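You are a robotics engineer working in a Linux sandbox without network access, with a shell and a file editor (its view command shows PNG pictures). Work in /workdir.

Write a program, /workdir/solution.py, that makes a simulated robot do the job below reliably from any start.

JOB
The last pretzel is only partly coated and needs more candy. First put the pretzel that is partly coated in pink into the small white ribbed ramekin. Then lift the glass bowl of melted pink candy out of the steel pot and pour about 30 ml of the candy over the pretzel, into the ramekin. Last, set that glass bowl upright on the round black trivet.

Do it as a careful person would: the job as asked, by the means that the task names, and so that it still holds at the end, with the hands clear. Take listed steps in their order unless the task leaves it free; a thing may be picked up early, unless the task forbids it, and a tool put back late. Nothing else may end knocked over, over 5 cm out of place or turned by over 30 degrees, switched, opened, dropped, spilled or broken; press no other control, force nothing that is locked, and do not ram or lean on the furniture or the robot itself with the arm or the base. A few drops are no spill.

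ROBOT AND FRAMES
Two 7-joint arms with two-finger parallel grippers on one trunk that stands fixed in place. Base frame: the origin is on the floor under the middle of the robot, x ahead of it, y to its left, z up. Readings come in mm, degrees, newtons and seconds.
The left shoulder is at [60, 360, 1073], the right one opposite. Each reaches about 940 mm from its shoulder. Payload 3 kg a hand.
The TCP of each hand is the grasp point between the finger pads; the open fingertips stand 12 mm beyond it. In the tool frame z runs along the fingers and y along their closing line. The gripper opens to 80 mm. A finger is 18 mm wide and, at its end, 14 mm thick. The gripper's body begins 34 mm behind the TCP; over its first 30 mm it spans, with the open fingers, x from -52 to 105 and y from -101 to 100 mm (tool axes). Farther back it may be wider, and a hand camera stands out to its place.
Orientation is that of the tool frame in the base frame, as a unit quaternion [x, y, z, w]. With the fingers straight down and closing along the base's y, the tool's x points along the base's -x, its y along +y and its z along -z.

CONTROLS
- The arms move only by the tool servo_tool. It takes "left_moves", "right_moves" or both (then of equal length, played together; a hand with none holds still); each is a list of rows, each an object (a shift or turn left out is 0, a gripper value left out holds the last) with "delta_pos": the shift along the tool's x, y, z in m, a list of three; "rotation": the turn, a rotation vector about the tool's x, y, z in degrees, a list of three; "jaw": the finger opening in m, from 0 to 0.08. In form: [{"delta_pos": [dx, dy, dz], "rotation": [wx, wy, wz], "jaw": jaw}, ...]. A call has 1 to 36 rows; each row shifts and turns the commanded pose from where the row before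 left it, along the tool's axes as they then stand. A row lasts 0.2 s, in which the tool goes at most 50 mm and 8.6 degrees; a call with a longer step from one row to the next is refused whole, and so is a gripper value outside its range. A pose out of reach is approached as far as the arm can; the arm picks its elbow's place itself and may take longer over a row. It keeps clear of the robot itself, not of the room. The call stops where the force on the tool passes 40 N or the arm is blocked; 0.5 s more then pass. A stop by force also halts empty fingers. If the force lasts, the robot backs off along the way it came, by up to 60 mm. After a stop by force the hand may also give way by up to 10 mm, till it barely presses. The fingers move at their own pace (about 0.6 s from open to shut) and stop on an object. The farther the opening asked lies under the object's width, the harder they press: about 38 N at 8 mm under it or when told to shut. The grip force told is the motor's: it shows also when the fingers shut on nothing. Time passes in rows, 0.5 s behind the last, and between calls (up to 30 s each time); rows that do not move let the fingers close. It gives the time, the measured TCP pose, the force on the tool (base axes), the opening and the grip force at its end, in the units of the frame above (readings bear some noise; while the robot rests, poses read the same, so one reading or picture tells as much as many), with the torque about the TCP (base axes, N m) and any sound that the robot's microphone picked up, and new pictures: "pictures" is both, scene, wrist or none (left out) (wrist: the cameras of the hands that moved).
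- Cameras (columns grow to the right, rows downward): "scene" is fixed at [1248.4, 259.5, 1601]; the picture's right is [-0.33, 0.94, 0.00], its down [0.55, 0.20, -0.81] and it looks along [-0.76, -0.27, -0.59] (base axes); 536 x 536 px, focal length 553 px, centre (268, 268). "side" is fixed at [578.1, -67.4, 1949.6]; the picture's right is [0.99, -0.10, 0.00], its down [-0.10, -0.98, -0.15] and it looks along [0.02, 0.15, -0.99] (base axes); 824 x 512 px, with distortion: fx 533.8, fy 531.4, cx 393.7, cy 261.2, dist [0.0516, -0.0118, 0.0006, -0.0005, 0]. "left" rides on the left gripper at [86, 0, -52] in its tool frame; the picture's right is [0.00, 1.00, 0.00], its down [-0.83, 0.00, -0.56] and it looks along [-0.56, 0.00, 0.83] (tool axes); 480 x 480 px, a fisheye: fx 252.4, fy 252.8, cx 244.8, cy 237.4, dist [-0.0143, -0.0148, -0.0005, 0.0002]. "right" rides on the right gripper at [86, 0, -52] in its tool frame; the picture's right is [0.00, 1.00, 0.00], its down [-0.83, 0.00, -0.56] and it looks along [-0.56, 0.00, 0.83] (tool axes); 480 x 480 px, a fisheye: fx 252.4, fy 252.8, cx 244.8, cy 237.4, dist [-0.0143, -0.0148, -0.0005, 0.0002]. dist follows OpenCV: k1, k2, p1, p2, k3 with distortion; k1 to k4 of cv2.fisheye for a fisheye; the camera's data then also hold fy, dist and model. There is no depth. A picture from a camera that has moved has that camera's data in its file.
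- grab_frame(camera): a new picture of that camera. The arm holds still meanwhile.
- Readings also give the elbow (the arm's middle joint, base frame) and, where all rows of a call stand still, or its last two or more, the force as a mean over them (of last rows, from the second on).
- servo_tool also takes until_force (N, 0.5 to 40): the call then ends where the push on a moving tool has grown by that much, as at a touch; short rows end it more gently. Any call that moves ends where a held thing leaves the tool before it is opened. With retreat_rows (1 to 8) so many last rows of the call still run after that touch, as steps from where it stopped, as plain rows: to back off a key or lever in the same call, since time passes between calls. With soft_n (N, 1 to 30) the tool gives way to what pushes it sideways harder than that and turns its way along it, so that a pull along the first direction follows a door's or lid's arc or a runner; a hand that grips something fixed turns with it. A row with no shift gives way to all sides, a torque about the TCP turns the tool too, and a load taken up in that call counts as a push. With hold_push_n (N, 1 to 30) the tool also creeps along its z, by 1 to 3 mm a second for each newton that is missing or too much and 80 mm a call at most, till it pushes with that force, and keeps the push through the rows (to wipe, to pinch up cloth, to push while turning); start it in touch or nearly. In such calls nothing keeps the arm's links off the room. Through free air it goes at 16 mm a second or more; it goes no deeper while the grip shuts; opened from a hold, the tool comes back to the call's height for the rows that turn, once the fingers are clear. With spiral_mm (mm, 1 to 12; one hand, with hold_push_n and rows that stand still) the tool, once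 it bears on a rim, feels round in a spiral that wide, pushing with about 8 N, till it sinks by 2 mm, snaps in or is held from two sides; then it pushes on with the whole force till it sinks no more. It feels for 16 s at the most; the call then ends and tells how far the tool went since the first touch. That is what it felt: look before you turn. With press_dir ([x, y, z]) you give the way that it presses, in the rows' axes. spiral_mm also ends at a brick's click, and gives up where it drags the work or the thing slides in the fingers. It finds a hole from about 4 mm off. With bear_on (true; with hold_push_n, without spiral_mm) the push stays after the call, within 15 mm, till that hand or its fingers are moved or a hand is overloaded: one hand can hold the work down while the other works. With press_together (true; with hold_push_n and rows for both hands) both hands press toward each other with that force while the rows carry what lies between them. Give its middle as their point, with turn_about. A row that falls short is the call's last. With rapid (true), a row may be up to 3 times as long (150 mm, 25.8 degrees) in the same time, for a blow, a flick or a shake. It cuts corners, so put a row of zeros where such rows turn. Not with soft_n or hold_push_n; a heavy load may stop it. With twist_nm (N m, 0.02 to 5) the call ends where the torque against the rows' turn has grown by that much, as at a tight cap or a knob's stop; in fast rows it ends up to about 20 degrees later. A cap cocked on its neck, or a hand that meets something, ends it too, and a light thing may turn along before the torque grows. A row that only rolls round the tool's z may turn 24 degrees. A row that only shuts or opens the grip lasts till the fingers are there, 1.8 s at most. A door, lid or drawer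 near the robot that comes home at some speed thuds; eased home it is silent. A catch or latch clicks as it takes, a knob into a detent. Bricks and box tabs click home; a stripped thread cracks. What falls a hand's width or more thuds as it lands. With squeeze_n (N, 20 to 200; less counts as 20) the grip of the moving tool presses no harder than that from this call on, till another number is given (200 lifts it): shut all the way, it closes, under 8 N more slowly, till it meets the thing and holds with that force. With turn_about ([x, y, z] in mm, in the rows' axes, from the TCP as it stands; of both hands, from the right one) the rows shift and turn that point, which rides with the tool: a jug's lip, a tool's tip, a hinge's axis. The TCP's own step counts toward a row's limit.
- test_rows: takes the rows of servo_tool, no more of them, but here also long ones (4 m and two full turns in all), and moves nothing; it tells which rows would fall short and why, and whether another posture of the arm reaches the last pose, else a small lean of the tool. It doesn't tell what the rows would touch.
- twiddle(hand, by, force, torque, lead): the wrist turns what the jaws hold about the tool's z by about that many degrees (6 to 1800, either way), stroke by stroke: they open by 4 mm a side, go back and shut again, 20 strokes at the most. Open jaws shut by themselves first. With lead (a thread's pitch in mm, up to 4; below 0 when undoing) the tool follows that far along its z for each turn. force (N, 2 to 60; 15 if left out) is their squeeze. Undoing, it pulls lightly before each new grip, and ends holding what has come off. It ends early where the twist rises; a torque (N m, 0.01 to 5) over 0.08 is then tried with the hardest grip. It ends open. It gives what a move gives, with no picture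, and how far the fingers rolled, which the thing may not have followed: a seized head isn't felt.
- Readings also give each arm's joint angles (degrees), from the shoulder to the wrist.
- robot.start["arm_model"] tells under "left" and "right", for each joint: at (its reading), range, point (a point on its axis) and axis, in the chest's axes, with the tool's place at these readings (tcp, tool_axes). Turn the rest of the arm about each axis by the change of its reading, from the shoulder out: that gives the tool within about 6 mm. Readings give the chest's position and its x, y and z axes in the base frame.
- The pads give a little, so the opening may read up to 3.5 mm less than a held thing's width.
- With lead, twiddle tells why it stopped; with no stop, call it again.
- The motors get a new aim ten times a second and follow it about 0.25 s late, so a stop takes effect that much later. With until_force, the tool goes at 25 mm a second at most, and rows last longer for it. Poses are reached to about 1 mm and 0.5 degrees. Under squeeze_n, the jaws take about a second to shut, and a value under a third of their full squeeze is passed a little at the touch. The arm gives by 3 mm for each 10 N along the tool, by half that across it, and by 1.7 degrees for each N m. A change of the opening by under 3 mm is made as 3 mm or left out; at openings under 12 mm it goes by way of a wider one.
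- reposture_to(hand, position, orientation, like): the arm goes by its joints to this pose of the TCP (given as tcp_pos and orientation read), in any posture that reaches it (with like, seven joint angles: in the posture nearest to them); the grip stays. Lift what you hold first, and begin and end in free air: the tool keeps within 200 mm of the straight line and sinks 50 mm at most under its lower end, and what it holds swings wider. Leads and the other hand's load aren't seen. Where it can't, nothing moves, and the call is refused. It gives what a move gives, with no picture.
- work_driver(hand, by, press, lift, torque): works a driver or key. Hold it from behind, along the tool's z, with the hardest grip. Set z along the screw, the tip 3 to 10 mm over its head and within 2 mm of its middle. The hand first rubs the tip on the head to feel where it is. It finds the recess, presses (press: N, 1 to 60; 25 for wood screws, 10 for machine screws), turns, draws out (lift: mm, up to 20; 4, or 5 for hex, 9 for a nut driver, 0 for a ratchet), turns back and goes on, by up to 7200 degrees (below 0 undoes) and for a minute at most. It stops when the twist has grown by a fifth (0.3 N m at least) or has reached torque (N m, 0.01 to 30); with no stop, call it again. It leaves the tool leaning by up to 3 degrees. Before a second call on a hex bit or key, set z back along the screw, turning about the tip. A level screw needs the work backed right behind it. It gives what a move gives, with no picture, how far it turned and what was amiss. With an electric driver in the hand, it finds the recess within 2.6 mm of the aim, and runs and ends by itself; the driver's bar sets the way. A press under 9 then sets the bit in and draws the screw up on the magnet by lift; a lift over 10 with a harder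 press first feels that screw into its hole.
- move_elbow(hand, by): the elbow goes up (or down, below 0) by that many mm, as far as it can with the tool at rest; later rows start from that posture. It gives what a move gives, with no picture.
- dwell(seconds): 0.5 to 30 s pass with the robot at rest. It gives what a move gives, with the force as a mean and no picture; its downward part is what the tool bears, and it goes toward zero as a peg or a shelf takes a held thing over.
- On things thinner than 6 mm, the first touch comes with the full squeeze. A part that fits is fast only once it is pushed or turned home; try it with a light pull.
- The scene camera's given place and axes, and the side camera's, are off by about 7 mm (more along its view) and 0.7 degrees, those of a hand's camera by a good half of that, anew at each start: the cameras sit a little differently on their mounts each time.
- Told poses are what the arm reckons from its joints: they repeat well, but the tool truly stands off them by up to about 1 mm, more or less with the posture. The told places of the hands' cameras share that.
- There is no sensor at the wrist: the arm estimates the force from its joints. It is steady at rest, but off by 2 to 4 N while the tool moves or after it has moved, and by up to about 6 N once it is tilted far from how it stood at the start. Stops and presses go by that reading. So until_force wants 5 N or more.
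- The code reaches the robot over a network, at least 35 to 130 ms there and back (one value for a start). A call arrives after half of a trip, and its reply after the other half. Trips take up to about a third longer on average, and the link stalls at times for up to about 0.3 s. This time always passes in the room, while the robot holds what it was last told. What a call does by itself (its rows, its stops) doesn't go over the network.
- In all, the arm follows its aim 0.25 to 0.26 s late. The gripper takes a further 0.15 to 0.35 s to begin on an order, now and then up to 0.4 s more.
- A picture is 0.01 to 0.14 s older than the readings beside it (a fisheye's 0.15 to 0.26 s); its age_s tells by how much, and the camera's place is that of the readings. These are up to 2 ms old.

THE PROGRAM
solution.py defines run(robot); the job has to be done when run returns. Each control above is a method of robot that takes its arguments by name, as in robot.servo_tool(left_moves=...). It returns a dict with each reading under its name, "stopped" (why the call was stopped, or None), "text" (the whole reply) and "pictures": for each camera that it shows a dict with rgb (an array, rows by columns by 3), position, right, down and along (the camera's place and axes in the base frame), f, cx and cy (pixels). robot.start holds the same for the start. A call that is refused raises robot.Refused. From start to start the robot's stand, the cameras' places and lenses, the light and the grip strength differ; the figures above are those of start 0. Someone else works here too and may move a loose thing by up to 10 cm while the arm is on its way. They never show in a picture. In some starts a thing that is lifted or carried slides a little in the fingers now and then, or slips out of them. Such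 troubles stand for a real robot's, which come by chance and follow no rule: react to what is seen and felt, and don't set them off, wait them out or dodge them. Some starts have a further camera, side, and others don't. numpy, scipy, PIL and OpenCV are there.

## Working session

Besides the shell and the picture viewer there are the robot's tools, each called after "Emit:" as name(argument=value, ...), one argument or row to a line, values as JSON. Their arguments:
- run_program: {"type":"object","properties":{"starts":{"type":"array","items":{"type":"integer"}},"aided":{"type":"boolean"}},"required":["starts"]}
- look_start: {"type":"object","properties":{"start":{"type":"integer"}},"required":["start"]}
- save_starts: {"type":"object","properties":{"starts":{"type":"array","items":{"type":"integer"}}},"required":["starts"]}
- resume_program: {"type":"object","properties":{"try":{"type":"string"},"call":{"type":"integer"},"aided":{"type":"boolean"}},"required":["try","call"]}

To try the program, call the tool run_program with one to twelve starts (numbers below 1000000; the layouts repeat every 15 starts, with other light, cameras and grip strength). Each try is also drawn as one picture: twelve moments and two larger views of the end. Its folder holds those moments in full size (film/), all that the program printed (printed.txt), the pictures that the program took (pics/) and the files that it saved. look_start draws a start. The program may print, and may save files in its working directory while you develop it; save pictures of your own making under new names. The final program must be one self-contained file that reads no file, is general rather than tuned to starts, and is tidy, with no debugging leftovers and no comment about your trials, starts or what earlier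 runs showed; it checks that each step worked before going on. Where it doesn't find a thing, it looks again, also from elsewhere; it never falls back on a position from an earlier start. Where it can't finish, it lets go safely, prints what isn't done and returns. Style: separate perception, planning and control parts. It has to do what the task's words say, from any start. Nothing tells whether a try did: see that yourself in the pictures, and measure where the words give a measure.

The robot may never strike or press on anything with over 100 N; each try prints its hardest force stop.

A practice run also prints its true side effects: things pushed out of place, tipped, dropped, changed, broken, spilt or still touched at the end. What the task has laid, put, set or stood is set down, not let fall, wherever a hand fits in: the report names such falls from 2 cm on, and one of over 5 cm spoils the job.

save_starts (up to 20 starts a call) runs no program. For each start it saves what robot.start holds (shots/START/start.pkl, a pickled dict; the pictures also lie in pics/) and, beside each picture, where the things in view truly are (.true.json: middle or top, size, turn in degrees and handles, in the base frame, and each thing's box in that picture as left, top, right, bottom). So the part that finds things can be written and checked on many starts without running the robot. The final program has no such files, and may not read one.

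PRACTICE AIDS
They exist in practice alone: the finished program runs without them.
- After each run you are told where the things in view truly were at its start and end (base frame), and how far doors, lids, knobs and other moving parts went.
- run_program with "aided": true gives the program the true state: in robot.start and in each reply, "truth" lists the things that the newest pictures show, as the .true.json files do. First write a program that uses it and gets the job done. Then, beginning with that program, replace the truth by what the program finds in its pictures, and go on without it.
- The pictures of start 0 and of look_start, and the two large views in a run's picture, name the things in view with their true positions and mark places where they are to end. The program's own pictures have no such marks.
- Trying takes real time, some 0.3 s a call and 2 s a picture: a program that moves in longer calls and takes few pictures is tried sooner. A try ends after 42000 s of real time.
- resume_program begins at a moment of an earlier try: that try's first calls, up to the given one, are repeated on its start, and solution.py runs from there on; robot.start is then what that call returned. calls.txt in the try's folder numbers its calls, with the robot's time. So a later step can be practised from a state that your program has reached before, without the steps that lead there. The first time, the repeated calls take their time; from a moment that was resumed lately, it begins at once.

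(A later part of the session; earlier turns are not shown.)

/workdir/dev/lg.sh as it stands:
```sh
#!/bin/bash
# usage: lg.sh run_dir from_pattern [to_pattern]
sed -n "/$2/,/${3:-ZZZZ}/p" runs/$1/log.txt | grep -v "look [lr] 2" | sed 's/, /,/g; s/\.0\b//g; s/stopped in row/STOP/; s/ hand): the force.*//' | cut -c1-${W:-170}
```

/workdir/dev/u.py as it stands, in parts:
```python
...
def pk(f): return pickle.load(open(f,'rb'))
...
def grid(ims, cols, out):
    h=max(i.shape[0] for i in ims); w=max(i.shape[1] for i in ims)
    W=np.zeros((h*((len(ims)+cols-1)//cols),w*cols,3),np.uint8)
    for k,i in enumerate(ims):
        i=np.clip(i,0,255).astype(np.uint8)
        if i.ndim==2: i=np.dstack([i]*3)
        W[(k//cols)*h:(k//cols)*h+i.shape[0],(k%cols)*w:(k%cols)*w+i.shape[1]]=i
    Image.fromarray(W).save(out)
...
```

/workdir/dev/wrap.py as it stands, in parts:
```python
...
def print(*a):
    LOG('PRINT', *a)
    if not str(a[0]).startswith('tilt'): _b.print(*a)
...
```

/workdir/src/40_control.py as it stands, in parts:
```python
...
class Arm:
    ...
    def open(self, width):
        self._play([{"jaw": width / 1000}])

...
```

Emit:
run_program(
  starts=[23,24,25,26,27,28,29,30],
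  aided=true,
)

```text
start 23: the program ran to its end; ended at 182 s after 97 calls; force stops 0; side effects: none; picture: runs/014_start23/film.png
truly, at the start (base frame, mm): pink dipped pretzel middle [610.0, -209.0, 937.0], turned -90.0 degrees; ramekin middle [700.0, -60.0, 938.0], turned -90.0 degrees; glass dipping bowl middle [640.0, 277.0, 1038.0], turned -90.0 degrees; trivet middle [610.0, -210.0, 924.0], turned -90.0 degrees; steamer insert middle [649.0, 280.0, 1025.0], turned -79.0 degrees; small glass bowl middle [618.0, 105.0, 934.0], turned -90.0 degrees; steel pot middle [648.0, 280.0, 988.0], turned -80.0 degrees; ribbed spoon middle [631.0, 20.0, 923.0], turned -6.0 degrees; parchment sheet middle [691.0, 26.0, 917.0], its own corners [[539.0, 300.0, 915.0], [546.0, -271.0, 926.0], [840.0, -191.0, 947.0], [844.0, 300.0, 915.0]], 99% lying open; parchment box lid middle [833.0, -237.0, 956.0], turned to -0.0 degrees (shut 0.0, open 150.0); parchment paper box middle [833.0, -237.0, 935.0], turned -143.0 degrees
truly, at the end (base frame, mm): pink dipped pretzel middle [700.0, -57.0, 928.0], turned -88.0 degrees; ramekin middle [700.0, -60.0, 938.0], turned -90.0 degrees; glass dipping bowl middle [610.0, -216.0, 970.0], turned -27.0 degrees; trivet middle [610.0, -210.0, 924.0], turned -90.0 degrees; steamer insert middle [649.0, 280.0, 1025.0], turned -79.0 degrees; steel pot middle [648.0, 279.0, 988.0], turned -79.0 degrees; kitchen towel middle [689.0, 395.0, 917.0], its own corners [[523.0, 566.0, 917.0], [569.0, 198.0, 917.0], [853.0, 224.0, 917.0], [815.0, 588.0, 917.0]], 100% lying open; kitchen scale middle [635.0, -565.0, 924.0], turned -90.0 degrees; kitchen scale tare button middle [549.0, -620.0, 934.0], slid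 to -0.0 (shut 0.0, open 2.0); small glass bowl middle [618.0, 105.0, 934.0], turned -90.0 degrees; parchment box lid middle [833.0, -237.0, 956.0], turned to -0.0 degrees (shut 0.0, open 150.0)
truly, parts that move: parchment box lid turns from 0 (shut) to 150 (open) degrees: -0 at the start, -0 to -0 on the way, -0 at the end; dial turns from 0 (shut) to 355 (open) degrees: 0 at the start, 0 to 0 on the way, 0 at the end; fourth island drawer slides from 0 (shut) to 420 (open) mm: 0 at the start, 0 to 0 on the way, 0 at the end; kitchen scale tare button slides from 0 (shut) to 2 (open) mm: -0 at the start, -0 to -0 on the way, -0 at the end
Done, with about 0 ml of candy poured.

start 24: the program ran to its end; ended at 174 s after 97 calls; force stops 0; side effects: dipped broken; picture: runs/014_start24/film.png
truly, at the start (base frame, mm): pink dipped pretzel middle [660.0, -209.0, 937.0], turned -90.0 degrees; ramekin middle [750.0, -60.0, 938.0], turned -90.0 degrees; glass dipping bowl middle [690.0, 277.0, 1038.0], turned -90.0 degrees; trivet middle [660.0, -210.0, 924.0], turned -90.0 degrees; steamer insert middle [699.0, 280.0, 1025.0], turned -79.0 degrees; small glass bowl middle [668.0, 105.0, 934.0], turned -90.0 degrees; steel pot middle [698.0, 280.0, 988.0], turned -80.0 degrees; ribbed spoon middle [681.0, 20.0, 923.0], turned -6.0 degrees; parchment sheet middle [741.0, 26.0, 917.0], its own corners [[589.0, 300.0, 915.0], [596.0, -271.0, 926.0], [890.0, -192.0, 945.0], [894.0, 300.0, 915.0]], 99% lying open; parchment box lid middle [883.0, -237.0, 956.0], turned to -0.0 degrees (shut 0.0, open 150.0); parchment paper box middle [883.0, -237.0, 935.0], turned -143.0 degrees; kitchen towel middle [739.0, 395.0, 917.0], its own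 corners [[573.0, 566.0, 917.0], [619.0, 198.0, 917.0], [903.0, 224.0, 917.0], [865.0, 588.0, 917.0]], 100% lying open
truly, at the end (base frame, mm): pink dipped pretzel middle [747.0, -55.0, 928.0], turned -92.0 degrees; ramekin middle [749.0, -60.0, 938.0], turned -90.0 degrees; glass dipping bowl middle [661.0, -213.0, 970.0], turned -25.0 degrees; trivet middle [660.0, -210.0, 924.0], turned -90.0 degrees; steamer insert middle [699.0, 279.0, 1025.0], turned -79.0 degrees; steel pot middle [698.0, 279.0, 988.0], turned -79.0 degrees; kitchen towel middle [739.0, 395.0, 917.0], its own corners [[573.0, 566.0, 917.0], [619.0, 198.0, 917.0], [903.0, 224.0, 917.0], [865.0, 588.0, 917.0]], 100% lying open; kitchen scale tare button middle [599.0, -620.0, 934.0], slid to -0.0 (shut 0.0, open 2.0); kitchen scale middle [685.0, -565.0, 924.0], turned -90.0 degrees; small glass bowl middle [668.0, 105.0, 934.0], turned -90.0 degrees
truly, parts that move: parchment box lid turns from 0 (shut) to 150 (open) degrees: -0 at the start, -0 to -0 on the way, -0 at the end; dial turns from 0 (shut) to 355 (open) degrees: 0 at the start, 0 to 0 on the way, 0 at the end; kitchen scale tare button slides from 0 (shut) to 2 (open) mm: -0 at the start, -0 to -0 on the way, -0 at the end
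Done, with about 0 ml of candy poured.

start 25: the program ran to its end; ended at 233 s after 129 calls; force stops 0; side effects: none; picture: runs/014_start25/film.png
truly, at the start (base frame, mm): pink dipped pretzel middle [560.0, -209.0, 937.0], turned -90.0 degrees; ramekin middle [650.0, -60.0, 938.0], turned -90.0 degrees; glass dipping bowl middle [590.0, 277.0, 1038.0], turned -90.0 degrees; trivet middle [560.0, -210.0, 924.0], turned -90.0 degrees; steamer insert middle [599.0, 280.0, 1025.0], turned -79.0 degrees; small glass bowl middle [568.0, 105.0, 934.0], turned -90.0 degrees; parchment box lid middle [783.0, -237.0, 956.0], turned to -0.0 degrees (shut 0.0, open 150.0); steel pot middle [598.0, 280.0, 988.0], turned -80.0 degrees; parchment paper box middle [783.0, -237.0, 935.0], turned -143.0 degrees; ribbed spoon middle [581.0, 20.0, 923.0], turned -6.0 degrees; kitchen scale middle [585.0, -565.0, 924.0], turned -90.0 degrees; parchment sheet middle [641.0, 26.0, 917.0], its own corners [[489.0, 300.0, 915.0], [496.0, -271.0, 926.0], [789.0, -190.0, 949.0], [794.0, 300.0, 915.0]], 99% lying open; dial middle [820.0, -430.0, 963.0], turned to 0.0 degrees (shut 0.0, open 355.0); kitchen scale tare button middle [499.0, -620.0, 934.0], slid to -0.0 (shut 0.0, open 2.0); kitchen timer middle [820.0, -430.0, 932.0], turned -105.0 degrees
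truly, at the end (base frame, mm): pink dipped pretzel middle [649.0, -57.0, 928.0], turned -92.0 degrees; ramekin middle [650.0, -60.0, 938.0], turned -90.0 degrees; glass dipping bowl middle [559.0, -214.0, 970.0], turned -159.0 degrees; trivet middle [561.0, -209.0, 924.0], turned -90.0 degrees; steamer insert middle [599.0, 270.0, 1025.0], turned -78.0 degrees; steel pot middle [599.0, 269.0, 988.0], turned -78.0 degrees; kitchen towel middle [639.0, 395.0, 917.0], its own corners [[473.0, 566.0, 917.0], [519.0, 198.0, 917.0], [803.0, 224.0, 917.0], [765.0, 588.0, 917.0]], 100% lying open; kitchen scale middle [585.0, -565.0, 924.0], turned -90.0 degrees; kitchen scale tare button middle [499.0, -620.0, 934.0], slid to -0.0 (shut 0.0, open 2.0); small glass bowl middle [568.0, 103.0, 934.0], turned -90.0 degrees; parchment box lid middle [783.0, -237.0, 956.0], turned to -0.0 degrees (shut 0.0, open 150.0); dial middle [820.0, -430.0, 963.0], turned to 0.0 degrees (shut 0.0, open 355.0); parchment paper box middle [783.0, -237.0, 935.0], turned -143.0 degrees; kitchen timer middle [820.0, -430.0, 932.0], turned -105.0 degrees; lid middle [800.0, -575.0, 974.0], turned -87.0 degrees; ribbed spoon middle [581.0, 18.0, 923.0], turned -5.0 degrees
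truly, parts that move: parchment box lid turns from 0 (shut) to 150 (open) degrees: -0 at the start, -0 to -0 on the way, -0 at the end; dial turns from 0 (shut) to 355 (open) degrees: 0 at the start, 0 to 0 on the way, 0 at the end; kitchen scale tare button slides from 0 (shut) to 2 (open) mm: -0 at the start, -0 to -0 on the way, -0 at the end; fourth island drawer slides from 0 (shut) to 420 (open) mm: 0 at the start, 0 to 0 on the way, 0 at the end
Trying the pretzel again: the fingers missed the pretzel.
Trying the bowl again: the left arm was stopped: stopped in row 7 (left hand): the held thing left the tool; the commanded pose is now the measured one.
Done, with about 0 ml of candy poured.

start 26: the program ran to its end; ended at 175 s after 97 calls; force stops 0; side effects: none; picture: runs/014_start26/film.png
truly, at the start (base frame, mm): pink dipped pretzel middle [610.0, -209.0, 937.0], turned -90.0 degrees; ramekin middle [700.0, -60.0, 938.0], turned -90.0 degrees; glass dipping bowl middle [640.0, 277.0, 1038.0], turned -90.0 degrees; trivet middle [610.0, -210.0, 924.0], turned -90.0 degrees; steamer insert middle [649.0, 280.0, 1025.0], turned -79.0 degrees; steel pot middle [648.0, 280.0, 988.0], turned -80.0 degrees; small glass bowl middle [618.0, 105.0, 934.0], turned -90.0 degrees; kitchen towel middle [689.0, 395.0, 917.0], its own corners [[523.0, 566.0, 917.0], [569.0, 198.0, 917.0], [853.0, 224.0, 917.0], [815.0, 588.0, 917.0]], 100% lying open; ribbed spoon middle [631.0, 20.0, 923.0], turned -6.0 degrees; kitchen scale middle [635.0, -565.0, 924.0], turned -90.0 degrees; parchment sheet middle [691.0, 26.0, 917.0], its own corners [[539.0, 300.0, 915.0], [546.0, -271.0, 926.0], [840.0, -192.0, 945.0], [844.0, 300.0, 915.0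]], 99% lying open; parchment box lid middle [833.0, -237.0, 956.0], turned to -0.0 degrees (shut 0.0, open 150.0); kitchen scale tare button middle [549.0, -620.0, 934.0], slid to -0.0 (shut 0.0, open 2.0); parchment paper box middle [833.0, -237.0, 935.0], turned -143.0 degrees; dial middle [870.0, -430.0, 963.0], turned to 0.0 degrees (shut 0.0, open 355.0)
truly, at the end (base frame, mm): pink dipped pretzel middle [699.0, -57.0, 928.0], turned -87.0 degrees; ramekin middle [700.0, -60.0, 938.0], turned -90.0 degrees; glass dipping bowl middle [611.0, -214.0, 970.0], turned -26.0 degrees; trivet middle [610.0, -210.0, 924.0], turned -90.0 degrees; steamer insert middle [649.0, 279.0, 1025.0], turned -80.0 degrees; steel pot middle [648.0, 279.0, 988.0], turned -80.0 degrees; kitchen towel middle [689.0, 395.0, 917.0], its own corners [[523.0, 566.0, 917.0], [569.0, 198.0, 917.0], [853.0, 224.0, 917.0], [815.0, 588.0, 917.0]], 100% lying open; kitchen scale middle [635.0, -565.0, 924.0], turned -90.0 degrees; kitchen scale tare button middle [549.0, -620.0, 934.0], slid to -0.0 (shut 0.0, open 2.0); small glass bowl middle [618.0, 105.0, 934.0], turned -90.0 degrees; parchment box lid middle [833.0, -237.0, 956.0], turned to -0.0 degrees (shut 0.0, open 150.0)
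truly, parts that move: parchment box lid turns from 0 (shut) to 150 (open) degrees: -0 at the start, -0 to -0 on the way, -0 at the end; kitchen scale tare button slides from 0 (shut) to 2 (open) mm: -0 at the start, -0 to -0 on the way, -0 at the end; dial turns from 0 (shut) to 355 (open) degrees: 0 at the start, 0 to 0 on the way, 0 at the end
Done, with about 0 ml of candy poured.

start 27: the program ran to its end; ended at 173 s after 97 calls; force stops 0; side effects: none; picture: runs/014_start27/film.png
truly, at the start (base frame, mm): pink dipped pretzel middle [610.0, -209.0, 937.0], turned -90.0 degrees; ramekin middle [700.0, -60.0, 938.0], turned -90.0 degrees; glass dipping bowl middle [640.0, 277.0, 1038.0], turned -90.0 degrees; trivet middle [610.0, -210.0, 924.0], turned -90.0 degrees; steamer insert middle [649.0, 280.0, 1025.0], turned -79.0 degrees; small glass bowl middle [618.0, 105.0, 934.0], turned -90.0 degrees; steel pot middle [648.0, 280.0, 988.0], turned -80.0 degrees; ribbed spoon middle [631.0, 20.0, 923.0], turned -6.0 degrees; parchment sheet middle [691.0, 26.0, 918.0], its own corners [[539.0, 300.0, 915.0], [546.0, -271.0, 926.0], [836.0, -186.0, 956.0], [844.0, 300.0, 915.0]], 99% lying open; parchment box lid middle [833.0, -237.0, 956.0], turned to -0.0 degrees (shut 0.0, open 150.0); kitchen scale middle [635.0, -565.0, 924.0], turned -90.0 degrees; parchment paper box middle [833.0, -237.0, 935.0], turned -143.0 degrees; kitchen scale tare button middle [549.0, -620.0, 934.0], slid to -0.0 (shut 0.0, open 2.0)
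truly, at the end (base frame, mm): pink dipped pretzel middle [698.0, -57.0, 928.0], turned -91.0 degrees; ramekin middle [699.0, -60.0, 938.0], turned -90.0 degrees; glass dipping bowl middle [612.0, -213.0, 970.0], turned -27.0 degrees; trivet middle [610.0, -210.0, 924.0], turned -90.0 degrees; steamer insert middle [649.0, 280.0, 1025.0], turned -79.0 degrees; steel pot middle [648.0, 279.0, 988.0], turned -79.0 degrees; kitchen towel middle [689.0, 395.0, 917.0], its own corners [[523.0, 566.0, 917.0], [569.0, 198.0, 917.0], [853.0, 224.0, 917.0], [815.0, 588.0, 917.0]], 100% lying open; kitchen scale middle [635.0, -565.0, 924.0], turned -90.0 degrees; kitchen scale tare button middle [549.0, -620.0, 934.0], slid to -0.0 (shut 0.0, open 2.0); small glass bowl middle [618.0, 105.0, 934.0], turned -90.0 degrees; parchment box lid middle [833.0, -237.0, 956.0], turned to -0.0 degrees (shut 0.0, open 150.0)
truly, parts that move: parchment box lid turns from 0 (shut) to 150 (open) degrees: -0 at the start, -0 to -0 on the way, -0 at the end; kitchen scale tare button slides from 0 (shut) to 2 (open) mm: -0 at the start, -0 to -0 on the way, -0 at the end; dial turns from 0 (shut) to 355 (open) degrees: 0 at the start, 0 to 0 on the way, 0 at the end; fourth island drawer slides from 0 (shut) to 420 (open) mm: 0 at the start, 0 to 0 on the way, 0 at the end
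Done, with about 0 ml of candy poured.

start 28: the program ran to its end; ended at 205 s after 115 calls; force stops 0; side effects: none; picture: runs/014_start28/film.png
truly, at the start (base frame, mm): pink dipped pretzel middle [610.0, -209.0, 937.0], turned -90.0 degrees; ramekin middle [700.0, -60.0, 938.0], turned -90.0 degrees; glass dipping bowl middle [640.0, 277.0, 1038.0], turned -90.0 degrees; trivet middle [610.0, -210.0, 924.0], turned -90.0 degrees; steamer insert middle [649.0, 280.0, 1025.0], turned -79.0 degrees; steel pot middle [648.0, 280.0, 988.0], turned -80.0 degrees; small glass bowl middle [618.0, 105.0, 934.0], turned -90.0 degrees; parchment box lid middle [833.0, -237.0, 956.0], turned to -0.0 degrees (shut 0.0, open 150.0); kitchen towel middle [689.0, 395.0, 917.0], its own corners [[523.0, 566.0, 917.0], [569.0, 198.0, 917.0], [853.0, 224.0, 917.0], [815.0, 588.0, 917.0]], 100% lying open; kitchen scale middle [635.0, -565.0, 924.0], turned -90.0 degrees; ribbed spoon middle [631.0, 20.0, 923.0], turned -6.0 degrees; parchment paper box middle [833.0, -237.0, 935.0], turned -143.0 degrees; parchment sheet middle [691.0, 26.0, 917.0], its own corners [[539.0, 300.0, 915.0], [546.0, -271.0, 926.0], [840.0, -191.0, 947.0], [844.0, 300.0, 915.0]], 99% lying open; kitchen scale tare button middle [549.0, -620.0, 934.0], slid to -0.0 (shut 0.0, open 2.0); dial middle [870.0, -430.0, 963.0], turned to 0.0 degrees (shut 0.0, open 355.0)
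truly, at the end (base frame, mm): pink dipped pretzel middle [700.0, -59.0, 928.0], turned -88.0 degrees; ramekin middle [700.0, -60.0, 938.0], turned -90.0 degrees; glass dipping bowl middle [612.0, -215.0, 970.0], turned -44.0 degrees; trivet middle [610.0, -210.0, 924.0], turned -90.0 degrees; steamer insert middle [664.0, 283.0, 1025.0], turned -93.0 degrees; steel pot middle [666.0, 281.0, 988.0], turned -93.0 degrees; kitchen towel middle [689.0, 395.0, 917.0], its own corners [[523.0, 566.0, 917.0], [569.0, 198.0, 917.0], [853.0, 224.0, 917.0], [815.0, 588.0, 917.0]], 100% lying open; kitchen scale middle [635.0, -565.0, 924.0], turned -90.0 degrees; kitchen scale tare button middle [549.0, -620.0, 934.0], slid to -0.0 (shut 0.0, open 2.0); small glass bowl middle [618.0, 105.0, 934.0], turned -90.0 degrees; parchment box lid middle [833.0, -237.0, 956.0], turned to -0.0 degrees (shut 0.0, open 150.0)
truly, parts that move: parchment box lid turns from 0 (shut) to 150 (open) degrees: -0 at the start, -0 to -0 on the way, -0 at the end; kitchen scale tare button slides from 0 (shut) to 2 (open) mm: -0 at the start, -0 to -0 on the way, -0 at the end; dial turns from 0 (shut) to 355 (open) degrees: 0 at the start, 0 to 0 on the way, 0 at the end; third island drawer slides from 0 (shut) to 420 (open) mm: 0 at the start, 0 to 0 on the way, 0 at the end
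Trying the bowl again: the left arm was stopped: stopped in row 5 (left hand): the held thing left the tool; the commanded pose is now the measured one.
Done, with about 0 ml of candy poured.

start 29: the program ran to its end; ended at 173 s after 97 calls; force stops 0; side effects: none; picture: runs/014_start29/film.png
truly, at the start (base frame, mm): pink dipped pretzel middle [610.0, -209.0, 937.0], turned -90.0 degrees; ramekin middle [700.0, -60.0, 938.0], turned -90.0 degrees; glass dipping bowl middle [640.0, 277.0, 1038.0], turned -90.0 degrees; trivet middle [610.0, -210.0, 924.0], turned -90.0 degrees; steamer insert middle [649.0, 280.0, 1025.0], turned -79.0 degrees; steel pot middle [648.0, 280.0, 988.0], turned -80.0 degrees; small glass bowl middle [618.0, 105.0, 934.0], turned -90.0 degrees; ribbed spoon middle [631.0, 20.0, 923.0], turned -6.0 degrees; parchment sheet middle [691.0, 26.0, 917.0], its own corners [[539.0, 300.0, 915.0], [546.0, -271.0, 926.0], [840.0, -191.0, 946.0], [844.0, 300.0, 915.0]], 99% lying open; kitchen scale middle [635.0, -565.0, 924.0], turned -90.0 degrees; kitchen towel middle [689.0, 395.0, 917.0], its own corners [[523.0, 566.0, 917.0], [569.0, 198.0, 917.0], [853.0, 224.0, 917.0], [815.0, 588.0, 917.0]], 100% lying open; kitchen scale tare button middle [549.0, -620.0, 934.0], slid to -0.0 (shut 0.0, open 2.0); parchment box lid middle [833.0, -237.0, 956.0], turned to -0.0 degrees (shut 0.0, open 150.0)
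truly, at the end (base frame, mm): pink dipped pretzel middle [700.0, -58.0, 928.0], turned -87.0 degrees; ramekin middle [700.0, -60.0, 938.0], turned -90.0 degrees; glass dipping bowl middle [612.0, -213.0, 970.0], turned -25.0 degrees; trivet middle [610.0, -210.0, 924.0], turned -90.0 degrees; steamer insert middle [649.0, 280.0, 1025.0], turned -80.0 degrees; steel pot middle [648.0, 279.0, 988.0], turned -80.0 degrees; kitchen towel middle [689.0, 395.0, 917.0], its own corners [[523.0, 566.0, 917.0], [569.0, 198.0, 917.0], [853.0, 224.0, 917.0], [815.0, 588.0, 917.0]], 100% lying open; kitchen scale middle [635.0, -565.0, 924.0], turned -90.0 degrees; kitchen scale tare button middle [549.0, -620.0, 934.0], slid to -0.0 (shut 0.0, open 2.0); small glass bowl middle [618.0, 105.0, 934.0], turned -90.0 degrees; parchment box lid middle [833.0, -237.0, 956.0], turned to -0.0 degrees (shut 0.0, open 150.0)
truly, parts that move: kitchen scale tare button slides from 0 (shut) to 2 (open) mm: -0 at the start, -0 to -0 on the way, -0 at the end; parchment box lid turns from 0 (shut) to 150 (open) degrees: -0 at the start, -0 to -0 on the way, -0 at the end; dial turns from 0 (shut) to 355 (open) degrees: 0 at the start, 0 to 0 on the way, 0 at the end; fourth island drawer slides from 0 (shut) to 420 (open) mm: 0 at the start, 0 to 0 on the way, 0 at the end
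Done, with about 0 ml of candy poured.

start 30: the program ran to its end; ended at 182 s after 97 calls; force stops 0; side effects: none; picture: runs/014_start30/film.png
truly, at the start (base frame, mm): pink dipped pretzel middle [660.0, -209.0, 937.0], turned -90.0 degrees; ramekin middle [750.0, -60.0, 938.0], turned -90.0 degrees; glass dipping bowl middle [690.0, 277.0, 1038.0], turned -90.0 degrees; trivet middle [660.0, -210.0, 924.0], turned -90.0 degrees; steamer insert middle [699.0, 280.0, 1025.0], turned -79.0 degrees; steel pot middle [698.0, 280.0, 988.0], turned -80.0 degrees; small glass bowl middle [668.0, 105.0, 934.0], turned -90.0 degrees; ribbed spoon middle [681.0, 20.0, 923.0], turned -6.0 degrees; parchment sheet middle [741.0, 26.0, 917.0], its own corners [[589.0, 300.0, 915.0], [596.0, -271.0, 926.0], [889.0, -190.0, 950.0], [894.0, 300.0, 915.0]], 99% lying open
truly, at the end (base frame, mm): pink dipped pretzel middle [750.0, -57.0, 928.0], turned -87.0 degrees; ramekin middle [750.0, -60.0, 938.0], turned -90.0 degrees; glass dipping bowl middle [661.0, -214.0, 970.0], turned -25.0 degrees; trivet middle [660.0, -210.0, 924.0], turned -90.0 degrees; steamer insert middle [699.0, 280.0, 1025.0], turned -79.0 degrees; steel pot middle [698.0, 279.0, 988.0], turned -79.0 degrees; kitchen towel middle [739.0, 395.0, 917.0], its own corners [[573.0, 566.0, 917.0], [619.0, 198.0, 917.0], [903.0, 224.0, 917.0], [865.0, 588.0, 917.0]], 100% lying open; kitchen scale tare button middle [599.0, -620.0, 934.0], slid to -0.0 (shut 0.0, open 2.0); kitchen scale middle [685.0, -565.0, 924.0], turned -90.0 degrees; small glass bowl middle [668.0, 105.0, 934.0], turned -90.0 degrees
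truly, parts that move: parchment box lid turns from 0 (shut) to 150 (open) degrees: -0 at the start, -0 to -0 on the way, -0 at the end; dial turns from 0 (shut) to 355 (open) degrees: 0 at the start, 0 to 0 on the way, 0 at the end; fourth island drawer slides from 0 (shut) to 420 (open) mm: 0 at the start, 0 to 0 on the way, 0 at the end; third island drawer slides from 0 (shut) to 420 (open) mm: 0 at the start, 0 to 0 on the way, 0 at the end; kitchen scale tare button slides from 0 (shut) to 2 (open) mm: -0 at the start, -0 to -0 on the way, -0 at the end
Done, with about 0 ml of candy poured.
```

```bash
cd /workdir && F='s/ramek \[[^]]*\] y[-0-9]* t[0-9]* //; s/ trive.*//; s/ spare [-0-9]*//'; echo 24; W=220 dev/lg.sh 014_start24 "^18 " "^34 " | sed "$F; s/glass.*//" ; echo 25;  W=220 dev/lg.sh 014_start25 "^18 " "^44 " | sed "$F; s/glass.*//"
```

```text
24
18 travel/move r 16 t47.2 [660,-207.6,997.8] yaw 92.1 [-0.2,-0.1] F [-0.5,0.6,-0.4] gap 58 0.1 
19 pick_pretzel/look PIC right pink  [660,-209,937] y-90 t0 
20 pick_pretzel/move r 5 t49.8 [659.3,-206.7,957.2] yaw 91 [-0.2,0] F [0.3,0.3,-1.6] gap 58 0.1 
21 pick_pretzel/look PIC right pink  [660,-209,937] y-90 t0 
22 pick_pretzel/feel_toward r 16 t53.7 [658.9,-206.8,945.7] yaw 91 [0.3,-0.2] F [-0.6,0.8,-0.4] gap 58 0.1 STOP 12 (right
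23 pick_pretzel/move r 2 t54.6 [659.6,-207.8,949.6] yaw 91 [0.1,0.2] F [0.7,0.7,-1.3] gap 58 0.1 
24 pick_pretzel/shut r 1 t56.4 [659.5,-207.5,949.6] yaw 91.1 [0,0.3] F [-0.2,0,0.2] gap 30.2 16.1 
25 rise_to/move r 6 t58.1 [658.9,-207.9,1011.5] yaw 91.1 [0.1,0.2] F [-0.4,1.5,-0.6] gap 28.8 18.2 
26 lower_pretzel/move r 8 t60.3 [751.6,-58.7,1010.9] yaw 91 [-0.1,0.1] F [0.3,-0.3,-1.2] gap 28.8 17.6 
27 lower_pretzel/look PIC right pink  [750,-60,999] y-93 t0 
28 lower_pretzel/move r 4 t62.7 [750.3,-55.3,985.6] yaw 90.6 [-0,-0.2] F [-0.7,0.5,-1.5] gap 28.8 18.7 
29 lower_pretzel/feel_toward r 11 t65.5 [749.3,-54.9,950.9] yaw 91.2 [0.1,-0.1] F [-0.3,-1.1,-1.2] gap 28.8 17.8 
30 lower_pretzel/open r 1 t66.8 [749.3,-55,950.7] yaw 91.2 [0.1,-0.1] F [0.1,-0.7,-0.5] gap 33.6 0.1 
31 lower_pretzel/move r 8 t69 [750,-55.2,1020.9] yaw 90.6 [-0,-0.2] F [-0.1,0.6,-2.5] gap 33.6 0 
32 rise_to/move r 2 t69.9 [750.1,-55,1047.1] yaw 90.6 [-0,-0.2] F [0.2,1.2,-1.4] gap 33.6 0.1 
33 travel/move r 17 t73.9 [692.8,-58.3,1076.8] yaw 180.1 [0.1,24.5] F [1.9,0.6,-1.3] gap 33.6 0.1 
25
18 travel/move r 17 t49.3 [559.1,-208.3,998.7] yaw 86.3 [-0,0.2] F [1.3,-0.4,1.1] gap 58 0 
19 pick_pretzel/look PIC right pink  [560,-209,937] y-90 t0 
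20 pick_pretzel/move r 5 t52.1 [558.6,-208.7,959.4] yaw 90.6 [0.1,0.2] F [1.5,-0.6,-0.3] gap 58 0.1 
21 pick_pretzel/look PIC right pink  [560,-209,937] y-90 t0 
22 pick_pretzel/feel_toward r 17 t56.5 [558.5,-208.3,945.4] yaw 90.6 [-0.1,-0.1] F [1.1,-0.7,0.4] gap 58 0 STOP 14 (right
23 pick_pretzel/move r 2 t57.5 [559.4,-209.1,948.9] yaw 91.2 [-0.2,-0.2] F [0.9,-0.6,-0.8] gap 58 0.2 
24 pick_pretzel/shut r 1 t60.1 [560.5,-208.6,953.5] yaw 91.1 [-0.5,-0.3] F [0.9,-1,3.8] gap 0 20.7 STOP 1 (right hand): the held thing left the tool; the commanded pose is now the measured one
PRINT Trying the pretzel again: the fingers missed the pretzel.
25 rise_to/move r 5 t61.7 [560.7,-209,1019.4] yaw 91.1 [-0.3,-0.3] F [1,-0.3,-0.7] gap 0 20.1 
26 let_go_of_pretzel/open r 1 t62.9 [560.8,-209,1019.3] yaw 91.1 [-0.3,-0.3] F [0.8,-0.3,-0.9] gap 57.8 0.1 
27 rise_to/move r 2 t63.9 [560.2,-209.1,1048.2] yaw 91.1 [-0.3,-0.3] F [0.2,-0.9,-1.1] gap 57.8 0.1 
28 travel/move r 17 t67.9 [592.7,-58.9,1078] yaw 180.2 [0.1,24.5] F [0,0,-1] gap 57.8 0 
29 locate/look PIC right pink  [561,-205,937] y-95 t0 
30 put_pretzel_into_ramekin/glance PIC right pink  [561,-205,937] y-95 t0 
31 pick_pretzel/open r 1 t70 [592.8,-59,1077.9] yaw 180.2 [0.1,24.5] F [-0.2,0,-1.2] gap 57.8 0.1 
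32 travel/move r 17 t74 [561,-203.1,998.9] yaw 86.5 [0,0] F [-0.2,0.4,-0.8] gap 57.8 0.1 
33 pick_pretzel/look PIC right pink  [561,-205,937] y-95 t0 
34 pick_pretzel/move r 5 t76.7 [560.8,-204.9,958.6] yaw 86 [0.2,0] F [0.7,-0.3,0.1] gap 57.8 0 
35 pick_pretzel/look PIC right pink  [561,-205,937] y-95 t0 
36 pick_pretzel/feel_toward r 17 t81.2 [561.2,-205.1,945.2] yaw 86 [0.2,0] F [1.2,-1.3,0.5] gap 57.8 0 STOP 14 (right
37 pick_pretzel/move r 2 t82.2 [560.1,-205.2,948.6] yaw 86 [0.2,0] F [0.9,-1.2,-0.7] gap 57.8 0.1 
38 pick_pretzel/shut r 1 t84.1 [560.1,-205.1,948.6] yaw 85.9 [-0.3,0.3] F [0.7,-1.5,-0.8] gap 29.6 17.6 
39 rise_to/move r 6 t85.9 [559.9,-204.8,1013] yaw 85.9 [-0.3,0.3] F [1.4,0,-1] gap 29.4 17.6 
40 lower_pretzel/move r 8 t88.1 [649.1,-59.7,1013] yaw 86.3 [0,-0.2] F [2,-0.9,-0.2] gap 29.4 17.9 
41 lower_pretzel/look PIC right pink  [650,-59,1002] y-92 t1 
42 lower_pretzel/move r 4 t90.7 [649.3,-58.8,984.3] yaw 85.8 [0.1,-0.1] F [0.7,-1.4,0] gap 29.4 17.1 
43 lower_pretzel/feel_toward r 11 t93.5 [649.6,-58.3,950.6] yaw 86.3 [0.1,-0.1] F [0.5,-0.8,0.7] gap 29.4 16.4 
44 lower_pretzel/open r 1 t94.7 [649.5,-58.3,950.6] yaw 86.3 [0.1,-0.1] F [0.4,-0.9,0.5] gap 34.3 0.1 
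```

```bash
cd /workdir && F='s/pink .*glass/glass/; s/ trive.*//; s/ spare [-0-9]*//'; echo 25; W=260 dev/lg.sh 014_start25 "grip_bowl.feel" "take_up" | sed "$F" | cut -c1-150; echo 28;  W=260 dev/lg.sh 014_start28 "grip_bowl.feel" "take_up" | sed "$F" | cut -c1-150
```

```text
25
62 grip_bowl/feel_toward l 20 t130.8 [613.1,343.4,1058.5] yaw -199.7 [-0.2,-0.3] F [-3.5,0.5,1.7] gap 21.1 0.2 STOP 19 (left
63 grip_bowl/move l 2 t131.8 [611.9,340.9,1058.4] yaw -200.2 [-0,0.1] F [-1.5,0.6,4] gap 21.2 0 
64 grip_bowl/shut l 1 t133 [612.7,340.3,1058.3] yaw -200 [0.8,0.1] F [-0.7,0.6,2.1] gap 6.5 25.8 
65 lift_bowl/move l 6 t134.8 [612.4,340.6,1067.2] yaw -200.2 [4.7,0.4] F [-2,2.9,-6.3] gap 5.8 26.2 
66 check_hold/look PIC left glass [589,277,1046] y-90 t2
67 lift_bowl/move l 9 t137.6 [613.4,341.4,1133] yaw -200 [6.9,0] F [-3.6,0.6,1] gap 0 18.5 STOP 7 (left hand): the held thing left the tool; the comma
PRINT Trying the bowl again: the left arm was stopped: STOP 7 (left hand): the held thing left the tool; the commanded pose is now the measured one.
68 leave_bowl_in_pot/feel_toward l 24 t141.2 [614.1,341.3,1089.1] yaw -200.1 [6.4,0.2] F [-2,-0.8,1.9] gap 0 19.6 STOP 15 (left
69 leave_bowl_in_pot/open l 1 t142.4 [613.4,339.9,1089.7] yaw -200 [6.4,0.3] F [-3.9,-1.1,2.3] gap 20.7 0.1 
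70 rise_to/move l 5 t144 [612.8,340.7,1125.2] yaw -200 [6.4,0.2] F [-2.3,0.4,-0.1] gap 21.1 0.1 
71 grip_bowl/open l 1 t145.4 [612.9,340.7,1125.5] yaw -200 [6.4,0.2] F [-3.1,0.3,0.6] gap 79.7 0 
72 rise_to/move l 2 t146.4 [612.7,340.6,1128] yaw -200 [6.4,0.2] F [-1.5,0.4,-0.2] gap 79.7 0 
73 travel/move l 8 t148.6 [532.8,278,1158.7] yaw -180.1 [-0.1,24.1] F [-0.7,-1,1.5] gap 79.7 0 
74 locate/look PIC left glass [595,283,1038] y-89 t0
75 grip_bowl/glance PIC left glass [595,283,1038] y-89 t0
76 grip_bowl/move l 19 t154.3 [529.1,259.2,1126.8] yaw -69.6 [0.2,-0.1] F [-0.7,-1.7,0.5] gap 79.7 0.1 
77 grip_bowl/open l 1 t155.9 [529.2,259.2,1126.6] yaw -69.6 [0.2,-0.1] F [0.2,-1,-0.7] gap 21.1 0 
78 grip_bowl/look PIC left glass [595,281,1038] y-89 t0
79 grip_bowl/move l 4 t158.4 [529.9,259,1097.2] yaw -70 [-0.4,0.1] F [-2.6,-1.5,0.5] gap 21.1 0 
80 grip_bowl/feel_toward l 21 t162.7 [529.9,258.6,1059.8] yaw -70 [-0.1,-0.1] F [-1.3,-0.1,2.4] gap 20.9 0.1 STOP 19 (left
81 grip_bowl/move l 2 t163.7 [531,259.6,1060.2] yaw -70 [-0.1,-0.1] F [-1.2,0.9,-0.3] gap 21.1 0.1 
82 grip_bowl/shut l 1 t165.1 [531.2,259.8,1060.7] yaw -69.9 [1.2,-0.1] F [-3.8,1.7,1.4] gap 4.6 25.7 
83 lift_bowl/move l 6 t166.9 [530.8,260,1072.5] yaw -69.9 [5.4,-0.3] F [-4.6,-0.7,-6.2] gap 4.4 25.7 
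84 check_hold/look PIC left glass [595,280,1050] y-90 t1
85 lift_bowl/move l 9 t170.3 [530.7,259.2,1149] yaw -69.9 [6.8,0] F [-0.2,-0.5,-7.6] gap 4.8 25.7 
86 check_hold/look PIC left glass [595,280,1127] y-90 t1
87 travel/move r 12 t174.4 [633.1,-161.1,1052.9] yaw -99.6 [-0,56.1] F [-0.2,-1,1.5] gap 0 0.6 
88 take_up_watch/move r 4 t175.8 [633,-160.3,1001.7] yaw -99.4 [0.2,56.5] F [-1.3,-0.7,1.3] gap 0 0.6 
28
48 grip_bowl/feel_toward l 21 t106.1 [664.1,342.7,1058.3] yaw -200.2 [-0.4,0.5] F [-0.4,-1.5,1.4] gap 21.2 0.1 STOP 21 (left
49 grip_bowl/move l 2 t107.1 [662.5,340.6,1057.4] yaw -199.7 [0.2,-0.5] F [0.1,-0.6,-0.4] gap 21.2 0 
50 grip_bowl/shut l 1 t108.2 [662.6,340.3,1058.6] yaw -199.7 [1,-0.5] F [0.7,-0.4,-0.7] gap 6.5 29.9 
51 lift_bowl/move l 6 t110 [663.3,339.7,1069.8] yaw -199.9 [5.4,-0.3] F [0.6,-0.6,-8.1] gap 5.5 29.8 
52 check_hold/look PIC left glass [641,276,1049] y-90 t0
53 lift_bowl/move l 9 t112.4 [661.9,339.4,1108.2] yaw -199.8 [6.2,-0.7] F [-0.7,-1.5,-0.7] gap 0 21.7 STOP 5 (left hand): the held thing left the tool
PRINT Trying the bowl again: the left arm was stopped: STOP 5 (left hand): the held thing left the tool; the commanded pose is now the measured one.
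54 leave_bowl_in_pot/feel_toward l 18 t114.9 [662.7,340,1088.1] yaw -199.8 [6.1,-0.4] F [-0.1,-0.4,-0.4] gap 0 22.3 STOP 9 (left
55 leave_bowl_in_pot/open l 1 t116.1 [662.3,339.8,1089.1] yaw -200 [6.4,-0.5] F [0.5,-1.2,0.4] gap 21 0.1 
56 rise_to/move l 5 t117.7 [661.9,340.1,1125.9] yaw -200 [6.5,-0.5] F [0.2,-0.8,-1.5] gap 21 0 
57 grip_bowl/open l 1 t119.3 [661.9,340,1125.7] yaw -200 [6.5,-0.5] F [0.2,-0.9,-1.3] gap 80 0.1 
58 rise_to/move l 2 t120.4 [661.8,340,1128.3] yaw -200 [6.5,-0.5] F [-0.1,-0.5,-1.9] gap 80 0 
59 travel/move l 8 t122.6 [583.8,276.7,1158.9] yaw -179.8 [-0.1,24.2] F [0.6,-1.7,-1.1] gap 80 0 
60 locate/look PIC left glass [652,285,1038] y-95 t0
61 grip_bowl/glance PIC left glass [652,285,1038] y-95 t0
62 grip_bowl/move l 8 t126.1 [675.8,348.9,1127.8] yaw -199.9 [0.2,0.2] F [-0.1,-0.5,-1.1] gap 80 0 
63 grip_bowl/open l 1 t127.5 [675.8,348.8,1127.7] yaw -199.9 [0.2,0.2] F [0,-0.5,-1.2] gap 20.8 0.2 
64 grip_bowl/look PIC left glass [656,285,1038] y-98 t0
65 grip_bowl/move l 5 t130.1 [675.3,349.1,1097.7] yaw -199.9 [-0.5,-0.1] F [-1,0.2,-0.8] gap 20.8 0 
66 grip_bowl/feel_toward l 21 t134.7 [675.7,348.8,1059.1] yaw -199.9 [-0.1,-0.4] F [-0.6,-1.4,1] gap 20.5 0.2 STOP 20 (left
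67 grip_bowl/move l 2 t135.7 [675.5,347,1059.4] yaw -199.9 [0.1,0.1] F [0,-0.3,0.3] gap 20.8 0 
68 grip_bowl/shut l 1 t136.9 [674.9,347,1059.5] yaw -200 [1.1,0.2] F [2.6,-0.4,2] gap 6.2 30.2 
69 lift_bowl/move l 6 t138.9 [674.7,346.5,1071.2] yaw -200.3 [5.1,0.3] F [-0.3,-0.4,-7.7] gap 5.5 30.3 
70 check_hold/look PIC left glass [652,283,1050] y-108 t0
71 lift_bowl/move l 9 t142.3 [674.8,348,1147.8] yaw -200.1 [6.7,0.4] F [0.3,-1,-8.2] gap 5.5 29.4 
72 check_hold/look PIC left glass [652,283,1129] y-108 t1
73 travel/move r 12 t146.3 [687,-162.6,1052.4] yaw -97.5 [-0.3,55.9] F [1.1,-0.7,1] gap 0 3.4 
74 take_up_watch/move r 4 t147.6 [687.8,-162,1002.6] yaw -97.4 [0.2,56.4] F [0.9,1.4,0.3] gap 0 2.8 
```

```bash
cd /workdir && for s in 23 24 25 26 27 28 29 30; do echo -n "$s: "; grep -h "pick_pretzel/shut\|lower_pretzel/feel\|grip_bowl/shut\|grip_bowl/feel" runs/014_start$s/log.txt | sed 's/.*_\(.*\) [lr] [0-9]* t[0-9.]* \[.*, .*, \([0-9.]*\)\] yaw.*gap \([0-9.]* [0-9.]*\).*/\1 z\2 g\3;/' | tr '\n' ' '; echo; done; cat > /tmp/a.py <<'E'
exec(open('/workdir/dev/u.py').read())
ims=[]
for f in ['runs/014_start24/k_021_right.pkl','runs/014_start24/k_027_right.pkl','runs/014_start24/k_034_right.pkl','runs/014_start25/k_021_right.pkl','runs/014_start23/k_027_right.pkl','runs/014_start23/k_034_right.pkl']:
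    im=pk(f)['rgb']; im=im[210:410,125:365] if '034' not in f else im[140:260,173:317]
    ims.append(cv2.resize(im,(480,400),interpolation=cv2.INTER_CUBIC))
grid(ims,3,'v/a.png')
E
python3 /tmp/a.py; grep -il "broken" runs/*/*.txt | head
```

```text
23: pretzel/shut z949.2 g29.6 16.2; toward z950.3 g29.4 20.6; toward z1058.0 g21.0 0.0; bowl/shut z1058.2 g6.1 43.8; 
24: pretzel/shut z949.6 g30.2 16.1; toward z950.9 g28.8 17.8; toward z1055.9 g20.8 0.1; bowl/shut z1056.0 g6.2 34.0; 
25: pretzel/shut z953.5 g0.0 20.7; pretzel/shut z948.6 g29.6 17.6; toward z950.6 g29.4 16.4; toward z1058.5 g21.1 0.2; bowl/shut z1058.3 g6.5 25.8; toward z1059.8 g20.9 0.1; bowl/shut z1060.7 g4.6 25.7; 
26: pretzel/shut z948.8 g29.8 17.3; toward z949.4 g29.8 16.9; toward z1056.7 g20.6 0.0; bowl/shut z1056.7 g6.2 41.1; 
27: pretzel/shut z948.9 g30.6 17.0; toward z949.7 g30.6 17.0; toward z1057.8 g20.7 0.1; bowl/shut z1057.8 g6.3 31.9; 
28: pretzel/shut z948.8 g29.8 15.7; toward z950.3 g29.8 17.0; toward z1058.3 g21.2 0.1; bowl/shut z1058.6 g6.5 29.9; toward z1059.1 g20.5 0.2; bowl/shut z1059.5 g6.2 30.2; 
29: pretzel/shut z948.8 g30.6 17.1; toward z950.4 g29.8 17.1; toward z1058.6 g21.1 0.1; bowl/shut z1058.1 g6.2 32.6; 
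30: pretzel/shut z949.1 g29.4 21.0; toward z950.7 g29.4 21.5; toward z1058.2 g21.1 0.0; bowl/shut z1057.2 g6.7 21.0; 
```

View /workdir/v/a.png

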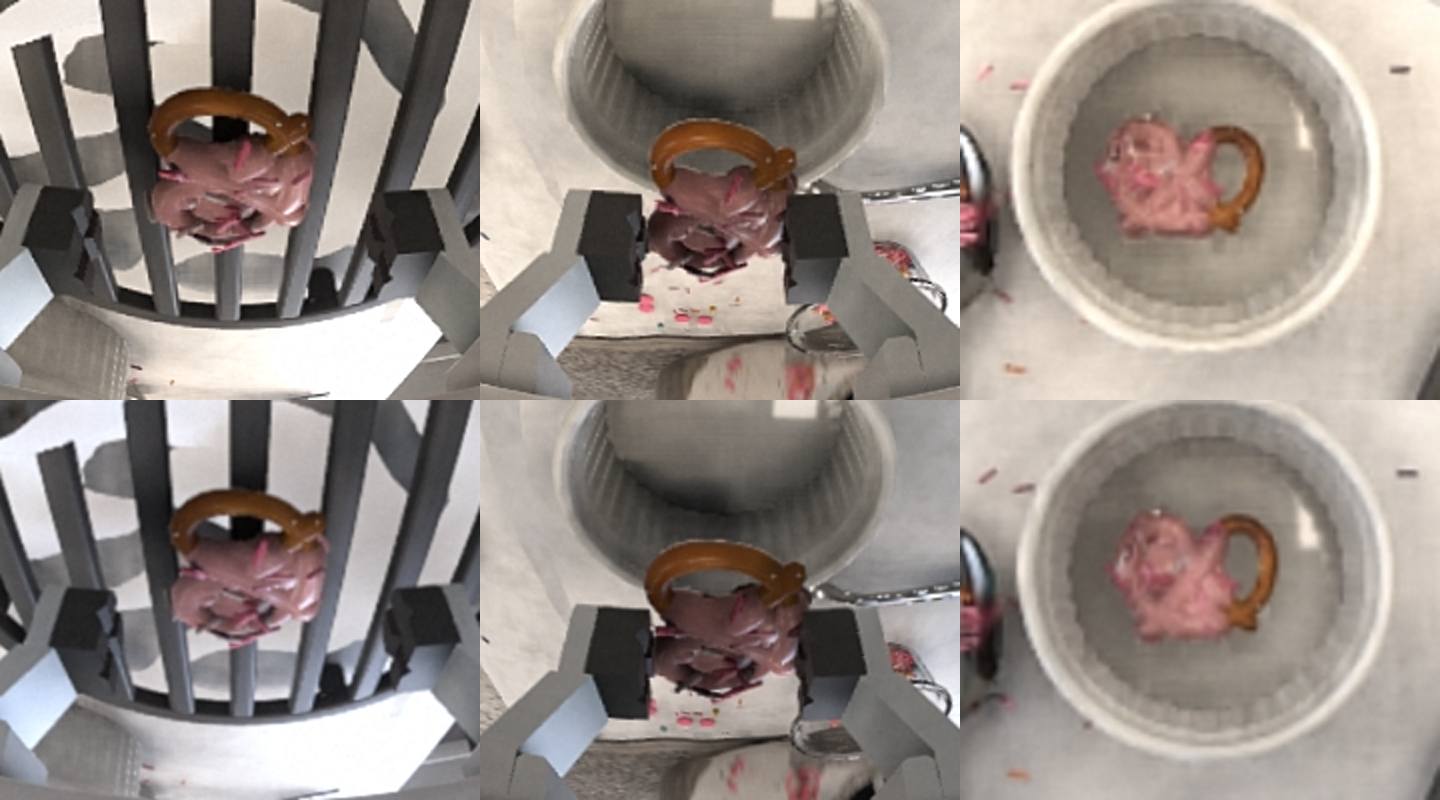

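```bash
cd /workdir && echo 'def run(robot):
    pass' > solution.py; sed -n 22,31p runs/014_start24/calls.txt | cut -c1-200
```

```text
22 53.7 s servo_tool
23 54.6 s servo_tool
24 56.4 s servo_tool
25 58.1 s servo_tool
26 60.3 s servo_tool
27 61.2 s servo_tool
28 62.7 s servo_tool
29 65.5 s servo_tool
30 66.8 s servo_tool
31 69.0 s servo_tool
```

Emit:
resume_program(
  try="runs/014_start24",
  call=24,
)

```text
start 24: the program ran to its end; ended at 56 s after 0 calls; force stops 0; side effects: dipped broken; dipped is still touched; picture: runs/015_start24/film.png
truly, at the start (base frame, mm): pink dipped pretzel middle [660.0, -209.0, 937.0], turned -90.0 degrees; ramekin middle [750.0, -60.0, 938.0], turned -90.0 degrees; glass dipping bowl middle [690.0, 277.0, 1038.0], turned -90.0 degrees; trivet middle [660.0, -210.0, 924.0], turned -90.0 degrees; steamer insert middle [699.0, 280.0, 1025.0], turned -79.0 degrees; small glass bowl middle [668.0, 105.0, 934.0], turned -90.0 degrees; steel pot middle [698.0, 280.0, 988.0], turned -80.0 degrees; ribbed spoon middle [681.0, 20.0, 923.0], turned -6.0 degrees; parchment sheet middle [741.0, 26.0, 917.0], its own corners [[589.0, 300.0, 915.0], [596.0, -271.0, 926.0], [890.0, -192.0, 945.0], [894.0, 300.0, 915.0]], 99% lying open; parchment box lid middle [883.0, -237.0, 956.0], turned to -0.0 degrees (shut 0.0, open 150.0); parchment paper box middle [883.0, -237.0, 935.0], turned -143.0 degrees; kitchen towel middle [739.0, 395.0, 917.0], its own corners [[573.0, 566.0, 917.0], [619.0, 198.0, 917.0], [903.0, 224.0, 917.0], [865.0, 588.0, 917.0]], 100% lying open
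truly, at the end (base frame, mm): pink dipped pretzel middle [658.0, -209.0, 937.0], turned -93.0 degrees; ramekin middle [750.0, -60.0, 938.0], turned -90.0 degrees; glass dipping bowl middle [690.0, 277.0, 1038.0], turned -90.0 degrees; trivet middle [660.0, -210.0, 924.0], turned -90.0 degrees; steamer insert middle [699.0, 280.0, 1025.0], turned -79.0 degrees; parchment box lid middle [883.0, -237.0, 956.0], turned to -0.0 degrees (shut 0.0, open 150.0); parchment paper box middle [883.0, -237.0, 935.0], turned -143.0 degrees; ribbed spoon middle [681.0, 20.0, 923.0], turned -6.0 degrees; parchment sheet middle [741.0, 26.0, 918.0], its own corners [[589.0, 300.0, 915.0], [596.0, -271.0, 926.0], [888.0, -188.0, 953.0], [894.0, 300.0, 915.0]], 99% lying open; steel pot middle [698.0, 280.0, 988.0], turned -80.0 degrees; fourth island drawer middle [783.0, -422.0, 778.0], slid to 0.0 (shut 0.0, open 420.0); small glass bowl middle [668.0, 105.0, 934.0], turned -90.0 degrees; dial middle [920.0, -430.0, 963.0], turned to 0.0 degrees (shut 0.0, open 355.0); kitchen timer middle [920.0, -430.0, 932.0], turned -105.0 degrees; third island drawer middle [783.0, 69.0, 778.0], slid to 0.0 (shut 0.0, open 420.0); kitchen towel middle [739.0, 395.0, 917.0], its own corners [[573.0, 566.0, 917.0], [619.0, 198.0, 917.0], [903.0, 224.0, 917.0], [865.0, 588.0, 917.0]], 100% lying open
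truly, parts that move: parchment box lid turns from 0 (shut) to 150 (open) degrees: -0 at the start, -0 to -0 on the way, -0 at the end; dial turns from 0 (shut) to 355 (open) degrees: 0 at the start, 0 to 0 on the way, 0 at the end; fourth island drawer slides from 0 (shut) to 420 (open) mm: 0 at the start, 0 to 0 on the way, 0 at the end; third island drawer slides from 0 (shut) to 420 (open) mm: 0 at the start, 0 to 0 on the way, 0 at the end
```

```bash
cd /workdir && cat > solution.py <<'E'
def run(robot):
    out=[]
    for w in (35,34,33,32.5,32,31.5,31,30.5):
        robot.servo_tool(right_moves=[{'jaw':(w+4)/1000}],squeeze_n=20)
        r=robot.servo_tool(right_moves=[{'jaw':w/1000}],squeeze_n=20)
        out.append((w,r['right_finger_gap'],r['right_gripper_force']))
        if r['right_gripper_force']>14: break
    print(out)
E
```

```text
(no output)
```

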